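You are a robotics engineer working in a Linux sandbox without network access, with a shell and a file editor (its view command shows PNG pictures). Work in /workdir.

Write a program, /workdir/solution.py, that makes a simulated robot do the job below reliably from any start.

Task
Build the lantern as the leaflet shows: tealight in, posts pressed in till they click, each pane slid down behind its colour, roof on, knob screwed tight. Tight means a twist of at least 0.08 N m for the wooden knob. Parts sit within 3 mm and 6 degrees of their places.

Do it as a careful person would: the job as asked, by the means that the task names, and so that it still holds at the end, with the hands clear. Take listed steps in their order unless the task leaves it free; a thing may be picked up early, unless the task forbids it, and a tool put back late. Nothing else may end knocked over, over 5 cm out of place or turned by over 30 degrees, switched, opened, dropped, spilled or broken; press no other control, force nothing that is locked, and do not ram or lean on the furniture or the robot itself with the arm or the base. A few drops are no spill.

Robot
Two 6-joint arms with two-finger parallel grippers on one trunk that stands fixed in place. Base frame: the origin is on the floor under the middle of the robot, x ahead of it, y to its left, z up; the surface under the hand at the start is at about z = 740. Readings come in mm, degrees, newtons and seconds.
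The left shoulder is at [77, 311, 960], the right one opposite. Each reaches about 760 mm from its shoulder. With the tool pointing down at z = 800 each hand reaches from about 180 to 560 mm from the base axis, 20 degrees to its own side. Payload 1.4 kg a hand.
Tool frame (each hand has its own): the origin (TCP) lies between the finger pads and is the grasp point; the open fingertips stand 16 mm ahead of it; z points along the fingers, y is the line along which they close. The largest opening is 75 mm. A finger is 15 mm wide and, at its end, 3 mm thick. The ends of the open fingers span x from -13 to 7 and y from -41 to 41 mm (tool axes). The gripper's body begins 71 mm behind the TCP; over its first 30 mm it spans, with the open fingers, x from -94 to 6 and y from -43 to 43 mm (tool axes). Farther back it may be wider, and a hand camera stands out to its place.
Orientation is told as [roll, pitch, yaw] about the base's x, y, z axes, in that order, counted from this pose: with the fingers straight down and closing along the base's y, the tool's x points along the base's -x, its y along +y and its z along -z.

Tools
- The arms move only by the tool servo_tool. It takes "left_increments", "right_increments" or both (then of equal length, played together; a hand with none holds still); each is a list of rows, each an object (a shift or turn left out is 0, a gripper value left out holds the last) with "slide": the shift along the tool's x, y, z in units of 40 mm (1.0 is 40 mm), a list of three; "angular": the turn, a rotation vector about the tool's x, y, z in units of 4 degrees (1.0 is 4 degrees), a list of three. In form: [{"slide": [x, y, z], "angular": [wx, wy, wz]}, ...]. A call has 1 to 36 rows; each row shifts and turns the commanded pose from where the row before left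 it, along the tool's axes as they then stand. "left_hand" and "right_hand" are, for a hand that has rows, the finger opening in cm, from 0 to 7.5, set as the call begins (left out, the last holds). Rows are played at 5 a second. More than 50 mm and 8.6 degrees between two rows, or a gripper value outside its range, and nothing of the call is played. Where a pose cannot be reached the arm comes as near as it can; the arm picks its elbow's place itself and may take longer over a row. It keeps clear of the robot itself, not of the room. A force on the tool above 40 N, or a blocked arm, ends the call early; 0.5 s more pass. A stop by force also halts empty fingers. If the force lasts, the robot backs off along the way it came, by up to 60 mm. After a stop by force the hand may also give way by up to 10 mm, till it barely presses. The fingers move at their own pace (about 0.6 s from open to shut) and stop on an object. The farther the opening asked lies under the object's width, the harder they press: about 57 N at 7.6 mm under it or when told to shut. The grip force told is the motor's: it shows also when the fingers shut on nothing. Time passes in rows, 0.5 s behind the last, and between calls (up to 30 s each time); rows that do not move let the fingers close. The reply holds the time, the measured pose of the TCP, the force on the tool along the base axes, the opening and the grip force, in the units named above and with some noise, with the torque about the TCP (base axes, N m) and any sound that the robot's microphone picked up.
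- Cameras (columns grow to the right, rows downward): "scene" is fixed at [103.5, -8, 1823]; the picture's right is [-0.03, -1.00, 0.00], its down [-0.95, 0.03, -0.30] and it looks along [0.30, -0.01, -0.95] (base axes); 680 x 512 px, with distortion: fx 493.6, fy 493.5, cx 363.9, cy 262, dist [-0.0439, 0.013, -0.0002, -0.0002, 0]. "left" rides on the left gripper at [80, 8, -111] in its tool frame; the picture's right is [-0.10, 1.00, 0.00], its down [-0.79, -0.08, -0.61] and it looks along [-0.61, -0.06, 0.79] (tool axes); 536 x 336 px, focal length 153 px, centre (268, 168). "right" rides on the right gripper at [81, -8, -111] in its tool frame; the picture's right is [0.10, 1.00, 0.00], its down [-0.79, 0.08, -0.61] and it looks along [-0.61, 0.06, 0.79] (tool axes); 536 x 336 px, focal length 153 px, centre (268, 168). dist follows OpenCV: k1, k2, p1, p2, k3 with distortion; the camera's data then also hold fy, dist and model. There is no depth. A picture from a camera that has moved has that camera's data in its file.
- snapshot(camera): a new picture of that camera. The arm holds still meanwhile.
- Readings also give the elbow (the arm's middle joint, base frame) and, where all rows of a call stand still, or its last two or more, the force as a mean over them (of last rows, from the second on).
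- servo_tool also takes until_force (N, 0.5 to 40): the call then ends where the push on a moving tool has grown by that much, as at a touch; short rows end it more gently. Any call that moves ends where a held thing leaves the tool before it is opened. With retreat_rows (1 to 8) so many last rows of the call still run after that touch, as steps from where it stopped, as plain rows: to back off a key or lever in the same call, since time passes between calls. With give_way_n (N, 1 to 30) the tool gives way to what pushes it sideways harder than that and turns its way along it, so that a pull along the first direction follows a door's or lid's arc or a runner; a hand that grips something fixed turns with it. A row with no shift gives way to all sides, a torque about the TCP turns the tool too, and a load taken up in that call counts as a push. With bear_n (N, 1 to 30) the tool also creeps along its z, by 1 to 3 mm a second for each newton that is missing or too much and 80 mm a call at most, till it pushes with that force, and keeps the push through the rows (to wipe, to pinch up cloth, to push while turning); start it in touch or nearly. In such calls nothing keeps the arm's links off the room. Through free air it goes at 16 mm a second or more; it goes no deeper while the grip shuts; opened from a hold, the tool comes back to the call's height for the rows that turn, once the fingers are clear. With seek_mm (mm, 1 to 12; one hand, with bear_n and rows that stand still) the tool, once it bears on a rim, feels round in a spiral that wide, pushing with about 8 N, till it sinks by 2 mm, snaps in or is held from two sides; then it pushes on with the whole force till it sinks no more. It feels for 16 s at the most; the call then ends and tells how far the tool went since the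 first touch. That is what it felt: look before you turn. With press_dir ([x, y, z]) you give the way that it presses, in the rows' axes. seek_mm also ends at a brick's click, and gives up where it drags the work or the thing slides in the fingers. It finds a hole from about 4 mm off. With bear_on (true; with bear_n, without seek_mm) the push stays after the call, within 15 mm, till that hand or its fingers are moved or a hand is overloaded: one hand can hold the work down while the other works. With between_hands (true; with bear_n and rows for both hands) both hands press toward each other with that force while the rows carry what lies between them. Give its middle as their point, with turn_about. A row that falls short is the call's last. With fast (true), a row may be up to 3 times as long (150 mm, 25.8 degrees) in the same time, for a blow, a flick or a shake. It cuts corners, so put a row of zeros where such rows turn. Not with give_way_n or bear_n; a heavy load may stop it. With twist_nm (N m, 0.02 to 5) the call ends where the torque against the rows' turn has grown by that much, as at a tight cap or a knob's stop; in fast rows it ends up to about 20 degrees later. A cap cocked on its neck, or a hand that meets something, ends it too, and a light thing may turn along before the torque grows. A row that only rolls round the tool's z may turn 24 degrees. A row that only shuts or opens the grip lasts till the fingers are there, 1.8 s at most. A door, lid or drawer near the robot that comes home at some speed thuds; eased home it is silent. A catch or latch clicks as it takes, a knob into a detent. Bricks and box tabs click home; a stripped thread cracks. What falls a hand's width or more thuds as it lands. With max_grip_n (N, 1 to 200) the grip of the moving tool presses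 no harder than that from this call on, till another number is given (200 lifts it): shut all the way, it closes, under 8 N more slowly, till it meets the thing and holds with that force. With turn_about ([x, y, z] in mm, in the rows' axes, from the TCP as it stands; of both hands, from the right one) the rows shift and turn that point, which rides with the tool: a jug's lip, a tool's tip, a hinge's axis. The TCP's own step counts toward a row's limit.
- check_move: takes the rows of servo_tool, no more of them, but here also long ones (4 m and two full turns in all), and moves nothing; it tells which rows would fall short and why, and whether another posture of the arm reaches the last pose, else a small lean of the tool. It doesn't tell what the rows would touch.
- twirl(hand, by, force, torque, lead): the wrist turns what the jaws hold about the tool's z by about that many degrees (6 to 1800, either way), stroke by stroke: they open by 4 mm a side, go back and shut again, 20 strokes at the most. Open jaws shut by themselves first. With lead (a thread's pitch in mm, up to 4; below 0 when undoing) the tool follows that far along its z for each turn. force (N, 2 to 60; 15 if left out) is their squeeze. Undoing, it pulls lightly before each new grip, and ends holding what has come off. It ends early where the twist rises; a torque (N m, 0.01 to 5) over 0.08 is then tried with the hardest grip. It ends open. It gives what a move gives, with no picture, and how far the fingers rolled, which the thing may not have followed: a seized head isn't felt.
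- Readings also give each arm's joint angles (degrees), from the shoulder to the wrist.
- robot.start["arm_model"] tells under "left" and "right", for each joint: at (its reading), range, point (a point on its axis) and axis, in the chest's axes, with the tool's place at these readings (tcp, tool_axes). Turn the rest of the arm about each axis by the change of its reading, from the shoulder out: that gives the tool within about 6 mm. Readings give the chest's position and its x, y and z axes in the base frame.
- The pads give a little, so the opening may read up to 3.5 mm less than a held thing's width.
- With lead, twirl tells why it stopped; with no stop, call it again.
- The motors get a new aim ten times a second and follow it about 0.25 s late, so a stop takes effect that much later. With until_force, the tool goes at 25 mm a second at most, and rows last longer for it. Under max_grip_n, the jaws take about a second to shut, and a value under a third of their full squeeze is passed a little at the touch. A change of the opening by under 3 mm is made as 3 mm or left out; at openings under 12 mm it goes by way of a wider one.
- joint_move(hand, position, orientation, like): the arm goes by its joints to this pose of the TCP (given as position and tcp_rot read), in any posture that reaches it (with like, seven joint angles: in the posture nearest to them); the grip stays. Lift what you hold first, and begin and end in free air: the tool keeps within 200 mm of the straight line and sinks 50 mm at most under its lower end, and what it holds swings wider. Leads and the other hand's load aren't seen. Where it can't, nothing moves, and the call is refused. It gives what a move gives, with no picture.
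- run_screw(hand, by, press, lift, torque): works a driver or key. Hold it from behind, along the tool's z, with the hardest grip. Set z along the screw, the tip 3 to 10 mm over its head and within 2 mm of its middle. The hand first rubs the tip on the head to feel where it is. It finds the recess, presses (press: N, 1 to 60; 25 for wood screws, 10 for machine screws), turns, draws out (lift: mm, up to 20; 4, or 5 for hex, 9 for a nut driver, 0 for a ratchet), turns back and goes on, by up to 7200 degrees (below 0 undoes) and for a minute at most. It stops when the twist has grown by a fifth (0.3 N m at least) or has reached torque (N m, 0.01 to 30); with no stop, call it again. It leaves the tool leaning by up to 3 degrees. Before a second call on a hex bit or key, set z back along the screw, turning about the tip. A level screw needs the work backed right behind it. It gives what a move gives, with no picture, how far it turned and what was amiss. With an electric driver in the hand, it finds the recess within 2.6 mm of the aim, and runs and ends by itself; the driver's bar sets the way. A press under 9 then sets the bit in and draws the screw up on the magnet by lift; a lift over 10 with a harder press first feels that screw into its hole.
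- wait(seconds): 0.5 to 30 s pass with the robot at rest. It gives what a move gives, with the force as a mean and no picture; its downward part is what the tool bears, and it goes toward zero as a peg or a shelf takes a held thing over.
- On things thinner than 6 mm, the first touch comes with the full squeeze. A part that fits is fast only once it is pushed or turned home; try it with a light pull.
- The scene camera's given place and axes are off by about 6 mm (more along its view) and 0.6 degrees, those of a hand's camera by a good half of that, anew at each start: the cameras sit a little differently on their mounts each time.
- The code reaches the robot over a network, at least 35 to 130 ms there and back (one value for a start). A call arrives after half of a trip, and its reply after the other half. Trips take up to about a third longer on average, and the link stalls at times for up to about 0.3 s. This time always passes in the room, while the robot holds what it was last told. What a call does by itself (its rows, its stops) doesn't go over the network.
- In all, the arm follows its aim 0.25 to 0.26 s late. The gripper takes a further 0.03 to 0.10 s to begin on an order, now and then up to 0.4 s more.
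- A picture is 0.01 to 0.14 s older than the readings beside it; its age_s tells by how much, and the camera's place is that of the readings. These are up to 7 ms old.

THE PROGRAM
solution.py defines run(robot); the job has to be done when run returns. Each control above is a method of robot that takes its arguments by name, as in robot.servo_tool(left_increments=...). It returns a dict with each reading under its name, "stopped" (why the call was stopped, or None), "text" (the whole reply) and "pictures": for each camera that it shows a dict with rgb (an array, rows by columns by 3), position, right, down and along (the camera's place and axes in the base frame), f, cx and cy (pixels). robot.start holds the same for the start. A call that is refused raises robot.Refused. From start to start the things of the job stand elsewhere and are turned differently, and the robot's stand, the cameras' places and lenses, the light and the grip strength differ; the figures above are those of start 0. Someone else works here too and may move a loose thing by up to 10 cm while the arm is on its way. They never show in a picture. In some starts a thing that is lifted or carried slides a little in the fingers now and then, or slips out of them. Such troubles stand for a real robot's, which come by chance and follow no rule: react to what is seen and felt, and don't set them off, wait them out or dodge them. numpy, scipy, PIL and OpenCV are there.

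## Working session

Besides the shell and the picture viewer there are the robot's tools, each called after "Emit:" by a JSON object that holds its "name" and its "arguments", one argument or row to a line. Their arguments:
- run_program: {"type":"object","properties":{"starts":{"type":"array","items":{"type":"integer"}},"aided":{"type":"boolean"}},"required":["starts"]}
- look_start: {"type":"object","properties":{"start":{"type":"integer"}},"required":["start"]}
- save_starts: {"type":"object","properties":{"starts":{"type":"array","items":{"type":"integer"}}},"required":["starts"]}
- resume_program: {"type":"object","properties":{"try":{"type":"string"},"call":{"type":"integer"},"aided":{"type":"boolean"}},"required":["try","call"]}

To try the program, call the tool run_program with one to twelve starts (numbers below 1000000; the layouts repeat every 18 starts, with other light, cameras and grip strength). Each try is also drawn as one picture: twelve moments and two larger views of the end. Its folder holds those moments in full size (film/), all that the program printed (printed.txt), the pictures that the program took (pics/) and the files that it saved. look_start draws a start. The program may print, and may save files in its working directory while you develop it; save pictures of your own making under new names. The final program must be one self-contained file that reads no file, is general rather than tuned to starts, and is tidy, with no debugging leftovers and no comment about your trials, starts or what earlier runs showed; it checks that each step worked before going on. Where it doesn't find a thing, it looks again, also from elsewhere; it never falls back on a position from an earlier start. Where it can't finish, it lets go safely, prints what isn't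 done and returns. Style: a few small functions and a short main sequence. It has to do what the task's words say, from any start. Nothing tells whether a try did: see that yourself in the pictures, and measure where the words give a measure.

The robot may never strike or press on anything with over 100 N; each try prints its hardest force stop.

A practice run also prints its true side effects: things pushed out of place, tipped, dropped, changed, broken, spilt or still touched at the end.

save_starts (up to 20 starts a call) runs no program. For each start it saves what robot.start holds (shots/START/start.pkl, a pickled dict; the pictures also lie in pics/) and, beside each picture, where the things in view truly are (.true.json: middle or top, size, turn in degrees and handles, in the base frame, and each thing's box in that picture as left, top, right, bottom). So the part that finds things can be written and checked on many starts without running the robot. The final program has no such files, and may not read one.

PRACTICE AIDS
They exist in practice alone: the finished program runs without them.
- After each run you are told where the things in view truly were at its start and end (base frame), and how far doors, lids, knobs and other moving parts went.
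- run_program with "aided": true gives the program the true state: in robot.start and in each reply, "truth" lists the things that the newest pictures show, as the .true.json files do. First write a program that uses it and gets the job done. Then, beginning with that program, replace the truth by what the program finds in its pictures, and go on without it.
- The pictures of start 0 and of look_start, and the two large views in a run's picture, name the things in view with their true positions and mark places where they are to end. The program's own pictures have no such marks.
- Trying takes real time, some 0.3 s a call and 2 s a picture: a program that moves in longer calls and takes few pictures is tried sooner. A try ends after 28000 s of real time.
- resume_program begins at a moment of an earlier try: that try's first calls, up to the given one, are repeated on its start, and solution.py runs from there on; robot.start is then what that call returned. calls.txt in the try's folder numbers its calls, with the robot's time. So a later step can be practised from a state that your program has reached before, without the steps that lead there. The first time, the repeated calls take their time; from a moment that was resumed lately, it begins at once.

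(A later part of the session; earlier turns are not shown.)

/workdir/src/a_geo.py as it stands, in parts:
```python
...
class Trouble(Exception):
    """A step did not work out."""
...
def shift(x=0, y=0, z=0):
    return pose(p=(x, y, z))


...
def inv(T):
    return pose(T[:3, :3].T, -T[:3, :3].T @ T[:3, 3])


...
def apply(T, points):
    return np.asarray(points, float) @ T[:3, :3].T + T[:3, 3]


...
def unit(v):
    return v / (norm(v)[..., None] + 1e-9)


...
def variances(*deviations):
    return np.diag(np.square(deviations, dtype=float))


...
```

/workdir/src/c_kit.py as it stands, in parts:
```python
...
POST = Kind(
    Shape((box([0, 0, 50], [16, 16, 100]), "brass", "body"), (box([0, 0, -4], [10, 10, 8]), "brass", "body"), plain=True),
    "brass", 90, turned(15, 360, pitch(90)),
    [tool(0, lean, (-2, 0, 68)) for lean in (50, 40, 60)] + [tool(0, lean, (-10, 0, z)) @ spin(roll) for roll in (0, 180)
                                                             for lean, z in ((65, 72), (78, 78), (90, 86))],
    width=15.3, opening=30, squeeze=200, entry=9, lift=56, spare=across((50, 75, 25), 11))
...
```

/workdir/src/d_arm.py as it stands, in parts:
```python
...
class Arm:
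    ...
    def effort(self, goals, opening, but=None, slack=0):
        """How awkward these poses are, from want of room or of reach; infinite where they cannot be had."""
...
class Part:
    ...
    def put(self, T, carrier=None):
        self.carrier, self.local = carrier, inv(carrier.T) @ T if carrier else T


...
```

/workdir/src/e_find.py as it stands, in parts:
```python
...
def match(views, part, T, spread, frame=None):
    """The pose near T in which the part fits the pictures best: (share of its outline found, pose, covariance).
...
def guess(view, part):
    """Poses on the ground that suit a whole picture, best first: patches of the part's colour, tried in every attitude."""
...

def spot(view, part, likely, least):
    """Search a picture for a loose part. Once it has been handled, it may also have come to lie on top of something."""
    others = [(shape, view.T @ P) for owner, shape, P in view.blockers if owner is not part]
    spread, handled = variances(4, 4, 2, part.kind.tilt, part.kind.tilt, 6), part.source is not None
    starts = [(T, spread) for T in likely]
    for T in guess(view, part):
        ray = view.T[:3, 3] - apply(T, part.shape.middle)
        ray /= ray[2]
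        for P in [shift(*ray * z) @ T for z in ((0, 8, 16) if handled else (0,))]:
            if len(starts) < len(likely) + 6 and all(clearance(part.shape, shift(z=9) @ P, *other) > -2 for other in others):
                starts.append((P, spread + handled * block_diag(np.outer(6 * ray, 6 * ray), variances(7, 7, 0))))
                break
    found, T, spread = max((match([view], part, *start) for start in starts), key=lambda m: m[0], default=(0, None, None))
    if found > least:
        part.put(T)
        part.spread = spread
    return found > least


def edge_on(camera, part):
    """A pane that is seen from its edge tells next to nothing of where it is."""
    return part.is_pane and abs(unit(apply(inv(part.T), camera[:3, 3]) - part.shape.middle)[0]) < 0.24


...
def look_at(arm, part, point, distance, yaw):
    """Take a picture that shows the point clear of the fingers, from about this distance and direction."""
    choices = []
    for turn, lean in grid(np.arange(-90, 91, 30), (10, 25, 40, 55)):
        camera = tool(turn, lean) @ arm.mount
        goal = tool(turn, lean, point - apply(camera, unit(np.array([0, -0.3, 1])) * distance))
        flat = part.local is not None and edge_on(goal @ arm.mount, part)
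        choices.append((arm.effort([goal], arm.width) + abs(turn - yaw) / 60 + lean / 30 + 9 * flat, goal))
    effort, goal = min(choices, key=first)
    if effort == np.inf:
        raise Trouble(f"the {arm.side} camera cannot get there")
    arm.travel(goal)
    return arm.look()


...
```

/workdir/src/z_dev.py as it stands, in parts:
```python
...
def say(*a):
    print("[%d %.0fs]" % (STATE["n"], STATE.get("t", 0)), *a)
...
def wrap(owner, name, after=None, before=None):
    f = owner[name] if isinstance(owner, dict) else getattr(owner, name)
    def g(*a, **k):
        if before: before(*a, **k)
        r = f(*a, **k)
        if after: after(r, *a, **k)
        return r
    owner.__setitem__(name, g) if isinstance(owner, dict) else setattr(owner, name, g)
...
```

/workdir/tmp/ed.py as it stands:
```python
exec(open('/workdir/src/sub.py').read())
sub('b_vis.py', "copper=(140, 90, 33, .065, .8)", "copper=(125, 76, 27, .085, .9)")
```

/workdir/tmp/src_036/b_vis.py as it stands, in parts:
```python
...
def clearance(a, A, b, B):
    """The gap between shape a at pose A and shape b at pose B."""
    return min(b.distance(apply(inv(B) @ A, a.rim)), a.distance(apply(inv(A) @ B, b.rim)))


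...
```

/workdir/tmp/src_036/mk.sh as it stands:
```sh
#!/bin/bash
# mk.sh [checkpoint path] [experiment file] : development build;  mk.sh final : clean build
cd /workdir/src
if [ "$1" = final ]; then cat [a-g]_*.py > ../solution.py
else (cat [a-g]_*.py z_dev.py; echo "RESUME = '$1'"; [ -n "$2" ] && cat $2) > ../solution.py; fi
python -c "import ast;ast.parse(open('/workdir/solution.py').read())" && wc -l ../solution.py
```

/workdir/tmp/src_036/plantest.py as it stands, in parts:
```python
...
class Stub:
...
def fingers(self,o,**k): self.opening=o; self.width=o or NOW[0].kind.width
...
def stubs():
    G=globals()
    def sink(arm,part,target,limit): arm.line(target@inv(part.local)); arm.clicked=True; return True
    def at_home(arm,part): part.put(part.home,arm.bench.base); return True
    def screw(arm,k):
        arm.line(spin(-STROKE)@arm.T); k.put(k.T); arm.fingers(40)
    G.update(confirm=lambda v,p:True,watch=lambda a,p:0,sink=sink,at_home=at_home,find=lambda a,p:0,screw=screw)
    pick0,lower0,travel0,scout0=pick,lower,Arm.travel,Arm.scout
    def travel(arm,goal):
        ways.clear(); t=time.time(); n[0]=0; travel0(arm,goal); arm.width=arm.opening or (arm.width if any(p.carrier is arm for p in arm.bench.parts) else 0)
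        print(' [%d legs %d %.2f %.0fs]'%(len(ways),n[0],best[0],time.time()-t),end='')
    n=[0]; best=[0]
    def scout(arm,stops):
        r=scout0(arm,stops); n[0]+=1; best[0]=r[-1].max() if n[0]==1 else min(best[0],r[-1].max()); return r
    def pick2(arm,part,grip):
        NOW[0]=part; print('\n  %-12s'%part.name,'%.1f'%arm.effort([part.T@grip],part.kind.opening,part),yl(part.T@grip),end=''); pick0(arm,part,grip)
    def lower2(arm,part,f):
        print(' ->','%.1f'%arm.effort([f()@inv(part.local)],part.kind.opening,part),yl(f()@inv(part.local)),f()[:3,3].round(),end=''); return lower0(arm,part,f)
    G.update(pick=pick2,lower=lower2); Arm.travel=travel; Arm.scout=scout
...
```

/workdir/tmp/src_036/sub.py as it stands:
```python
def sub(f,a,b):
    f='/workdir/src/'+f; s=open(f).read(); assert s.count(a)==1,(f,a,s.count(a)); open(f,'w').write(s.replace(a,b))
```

View /workdir/tmp/a.png

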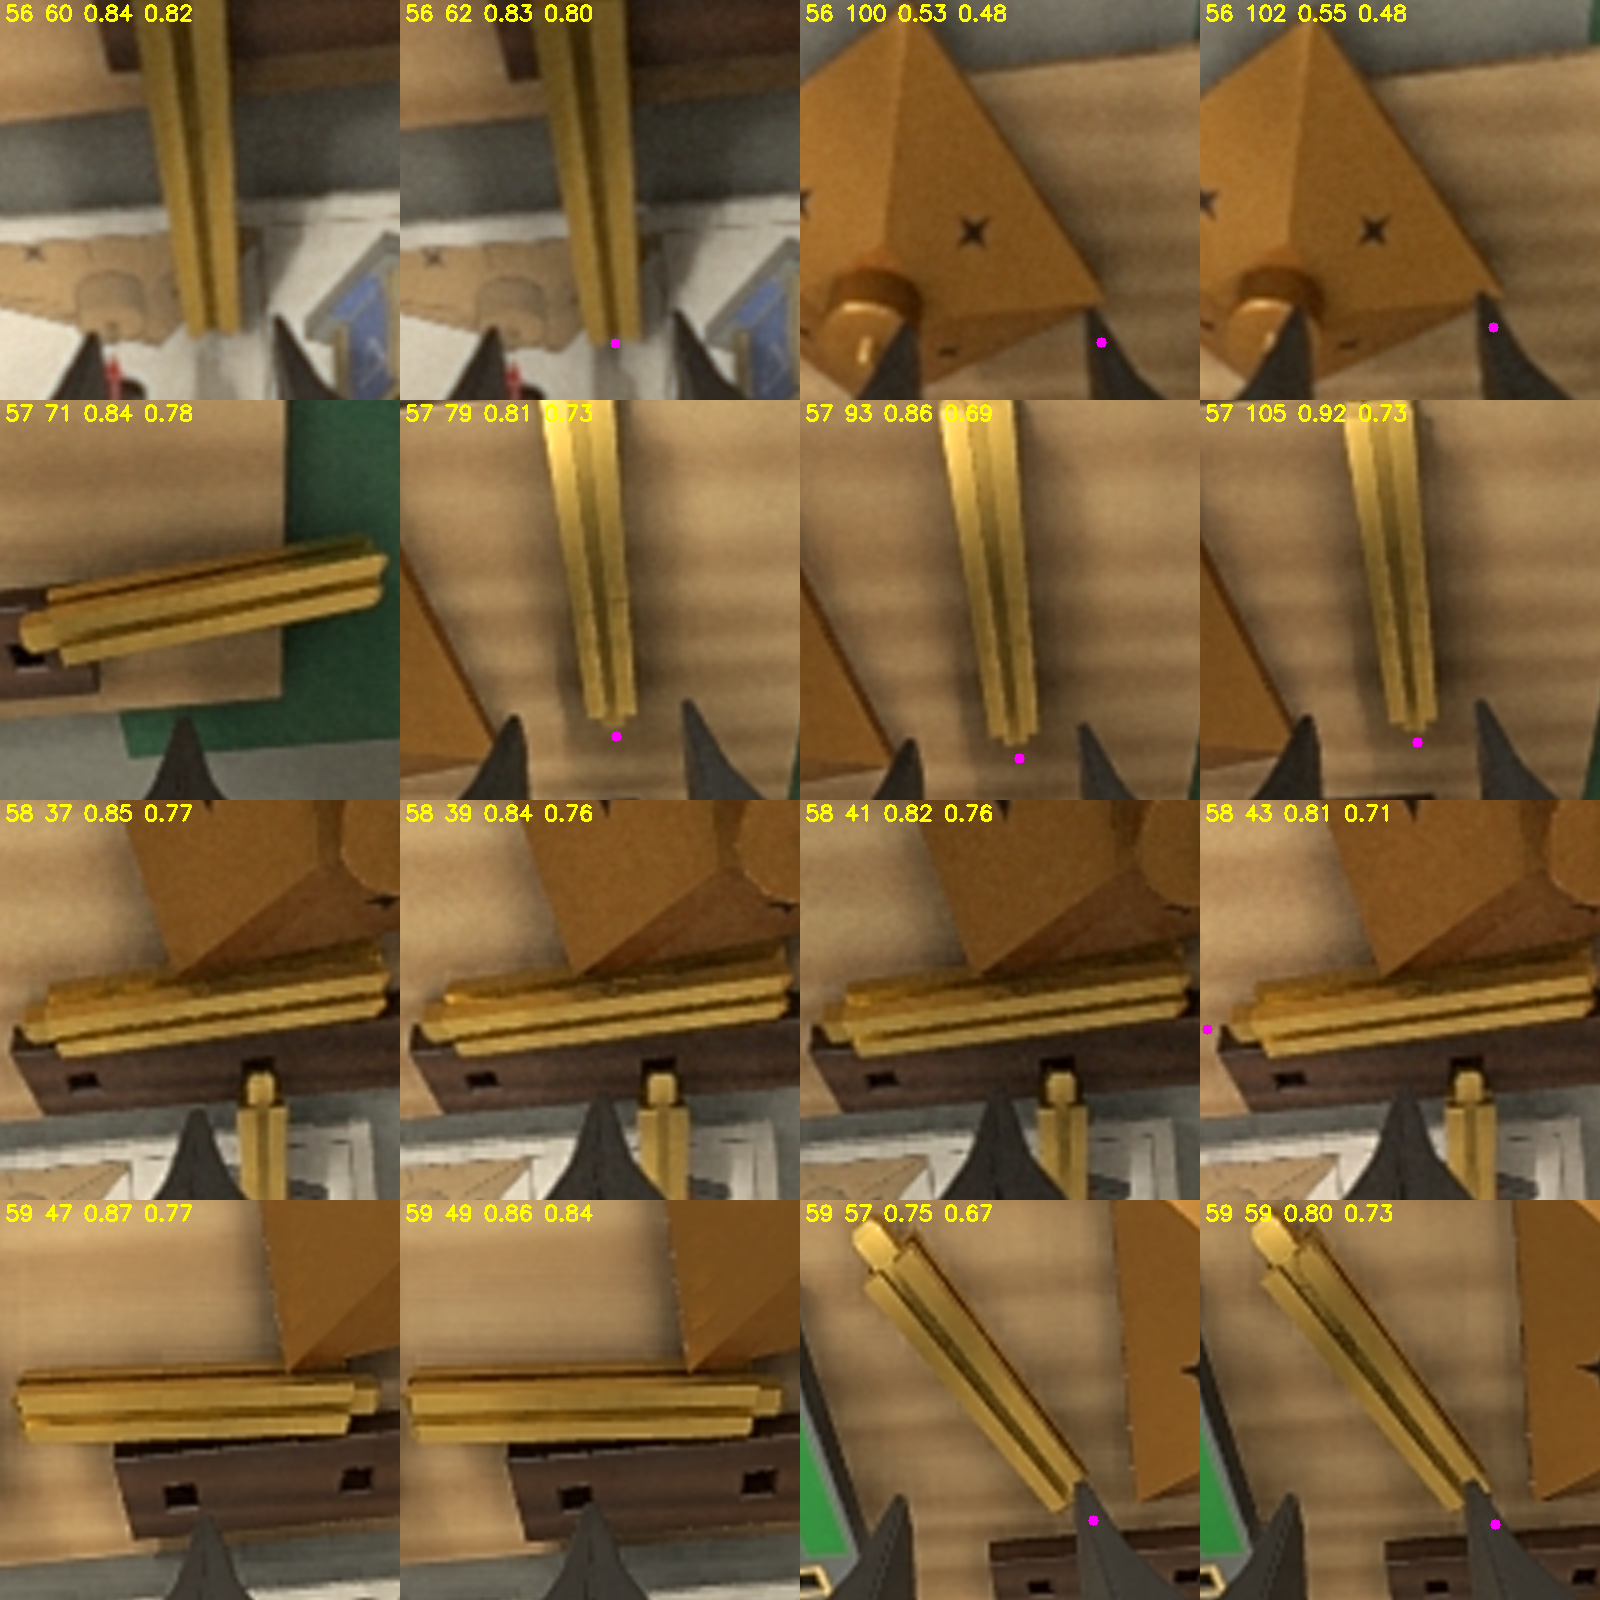

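```bash
cd /workdir/src; python - <<'E'
exec(open('/workdir/src/sub.py').read())
s=open('e_find.py').read()
a=s.index('def spot'); b=s.index('def edge_on')
s=s[:a]+'''def spot(view, part, likely, least):
    """Search a picture for a loose part. Once it has been handled, it may also have come to lie on top of something."""
    def has_room(T):
        return all(clearance(part.shape, shift(z=9) @ T, shape, view.T @ P) > -2
                   for owner, shape, P in view.blockers if owner is not part)

    spread, handled, guesses = variances(4, 4, 2, part.kind.tilt, part.kind.tilt, 6), part.source is not None, []
    for T in guess(view, part):
        ray = view.T[:3, 3] - apply(T, part.shape.middle)
        ray /= ray[2]
        for P in [shift(*ray * z) @ T for z in ((0, 8, 16) if handled else (0,))]:
            if len(guesses) < 6 and has_room(P):
                guesses.append(match([view], part, P, spread + handled * block_diag(np.outer(ray, ray) * 36, variances(7, 7, 0))))
                break
    matches = [match([view], part, T, spread) for T in likely] + [m for m in guesses if has_room(m[1])]
    found, T, spread = max(matches, key=first, default=(0, None, None))
    if found > least:
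        part.put(T)
        part.spread = spread
    return found > least


'''+s[b:]
open('e_find.py','w').write(s)
sub('e_find.py','''        flat = part.local is not None and edge_on(goal @ arm.mount, part)
        choices.append((arm.effort([goal], arm.width) + abs(turn - yaw) / 60 + lean / 30 + 9 * flat, goal))
''','''        effort = arm.effort([goal], arm.width) + abs(turn - yaw) / 60 + lean / 30
        if part.local is not None:      # a pane is best seen on its face, and a post's peg from the side
            camera = goal @ arm.mount
            effort += 9 * edge_on(camera, part) + 6 * (part.kind is POST) * abs(sight(camera, part)[2])
        choices.append((effort, goal))
''')
sub('e_find.py','''def edge_on(camera, part):
    """A pane that is seen from its edge tells next to nothing of where it is."""
    return part.is_pane and abs(unit(apply(inv(part.T), camera[:3, 3]) - part.shape.middle)[0]) < 0.24
''','''def sight(camera, part):
    """The direction from the part to the camera, along the part's axes."""
    return unit(apply(inv(part.T), camera[:3, 3]) - part.shape.middle)


def edge_on(camera, part):
    """A pane that is seen from its edge tells next to nothing of where it is."""
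    return part.is_pane and abs(sight(camera, part)[0]) < 0.24
''')
E
cat > ../tmp/x_post.py <<'E'

# drops one post on purpose somewhere on its way, to exercise the recovery
_pick, DROPS = pick, {}
def pick(arm, part, grip):
    _pick(arm, part, grip)
    if not DROPS:
        DROPS["rng"] = rng = np.random.default_rng(int(abs(arm.robot.start["left_position"][0] * 1000 + arm.robot.start["right_position"][2] * 10)))
        DROPS["todo"] = [int(rng.integers(1, 5))]
    k, rng = arm.bench.parts.index(part), DROPS["rng"]
    if k in DROPS["todo"]:
        DROPS["todo"].remove(k)
        way = (part.home[:3, 3] + [0, 0, 45] - part.T[:3, 3]) * rng.uniform(0.05, 0.8)
        with suppress(Trouble):
            arm.travel(shift(*way) @ arm.T)
        say("DROP", part.name, part.T[:3, 3])
        arm.fingers(min(arm.width + 20, 75))
        raise Trouble("dropped on purpose")
DONE = []
def _early(arm, part):
    if DROPS and not DROPS["todo"] and part.kind is not POST or DROPS and not DROPS["todo"] and arm.bench.parts[arm.bench.parts.index(part) - 1].carrier: raise RuntimeError("enough")
wrap(G, "insist", None, _early)
E
./mk.sh "" ../tmp/x_post.py; sed -i 's/def sink(arm,part,target,limit): arm.line(target@inv(part.local)); arm.clicked=True; return True/def sink(arm,part,target,limit): arm.line(target@inv(part.local)); return True/; s/G.update(confirm=/G.update(press=lambda *a:True,confirm=/; s/def lower2(arm,part,f):/def lower2(arm,part,f,snaps=False):/' plantest.py; timeout 300 python plantest.py full 1 | cut -c1-150
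```

```text
1474 ../solution.py

layout 1 [1 legs 1 0.00 0s]
  tealight     1.0   -0/ 25 [2 legs 4 0.03 0s] -> 2.5   -0/ 25 [ 0.  0. -4.] [4 legs 18 0.00 2s] [1 legs 1 0.00 0s]
  post         0.5   -0/ 50 [1 legs 1 0.00 0s] -> 0.5   -0/ 50 [ 44. -44.  -1.] [1 legs 1 0.00 0s]
  post         0.5   -0/ 50 [2 legs 2 0.00 0s] -> 0.5   -0/ 50 [44. 44. -1.] [1 legs 1 0.00 0s]
  post         0.5   -0/ 50 [2 legs 2 0.00 0s] -> 0.5   -0/ 50 [-44. -44.  -1.] [2 legs 4 0.00 0s]
  post         0.5   -0/ 50 [2 legs 2 0.02 0s] -> 0.5   -0/ 50 [-44.  44.  -1.] [1 legs 1 0.00 0s] [2 legs 2 0.00 0s] [1 legs 1 0.00 0s]
  red pane     0.6   90/ 35 [1 legs 1 0.00 0s] -> 0.7   90/ 35 [-44.   0.   0.] [2 legs 9 0.00 1s] [1 legs 1 0.00 0s]
  green pane   1.0   90/ 43 [2 legs 3 0.00 0s] -> 0.7   -0/ 43 [ 0. 44.  0.] [4 legs 18 0.00 3s]
  blue pane    0.6   90/ 35 [2 legs 5 0.07 1s] -> 0.7   -0/ 35 [ -0. -44.   0.] [2 legs 2 0.08 0s] [1 legs 1 0.00 0s]
  yellow pane  0.5   90/ 57 [2 legs 3 0.07 0s] -> 0.9   90/ 57 [44.  0.  0.] [2 legs 5 0.00 0s] [1 legs 1 0.00 0s]
  roof         0.5    8/ 50 [1 legs 1 0.07 0s] -> 0.5   -0/ 50 [ 0.  0. 94.] [2 legs 6 0.00 1s]
  knob         2.6   90/-15 [2 legs 3 0.06 0s] -> 0.7   15/ 75 [  0.   0. 148.] [2 legs 2 0.00 0s] [2 legs 2 0.00 0s]
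  15s
```

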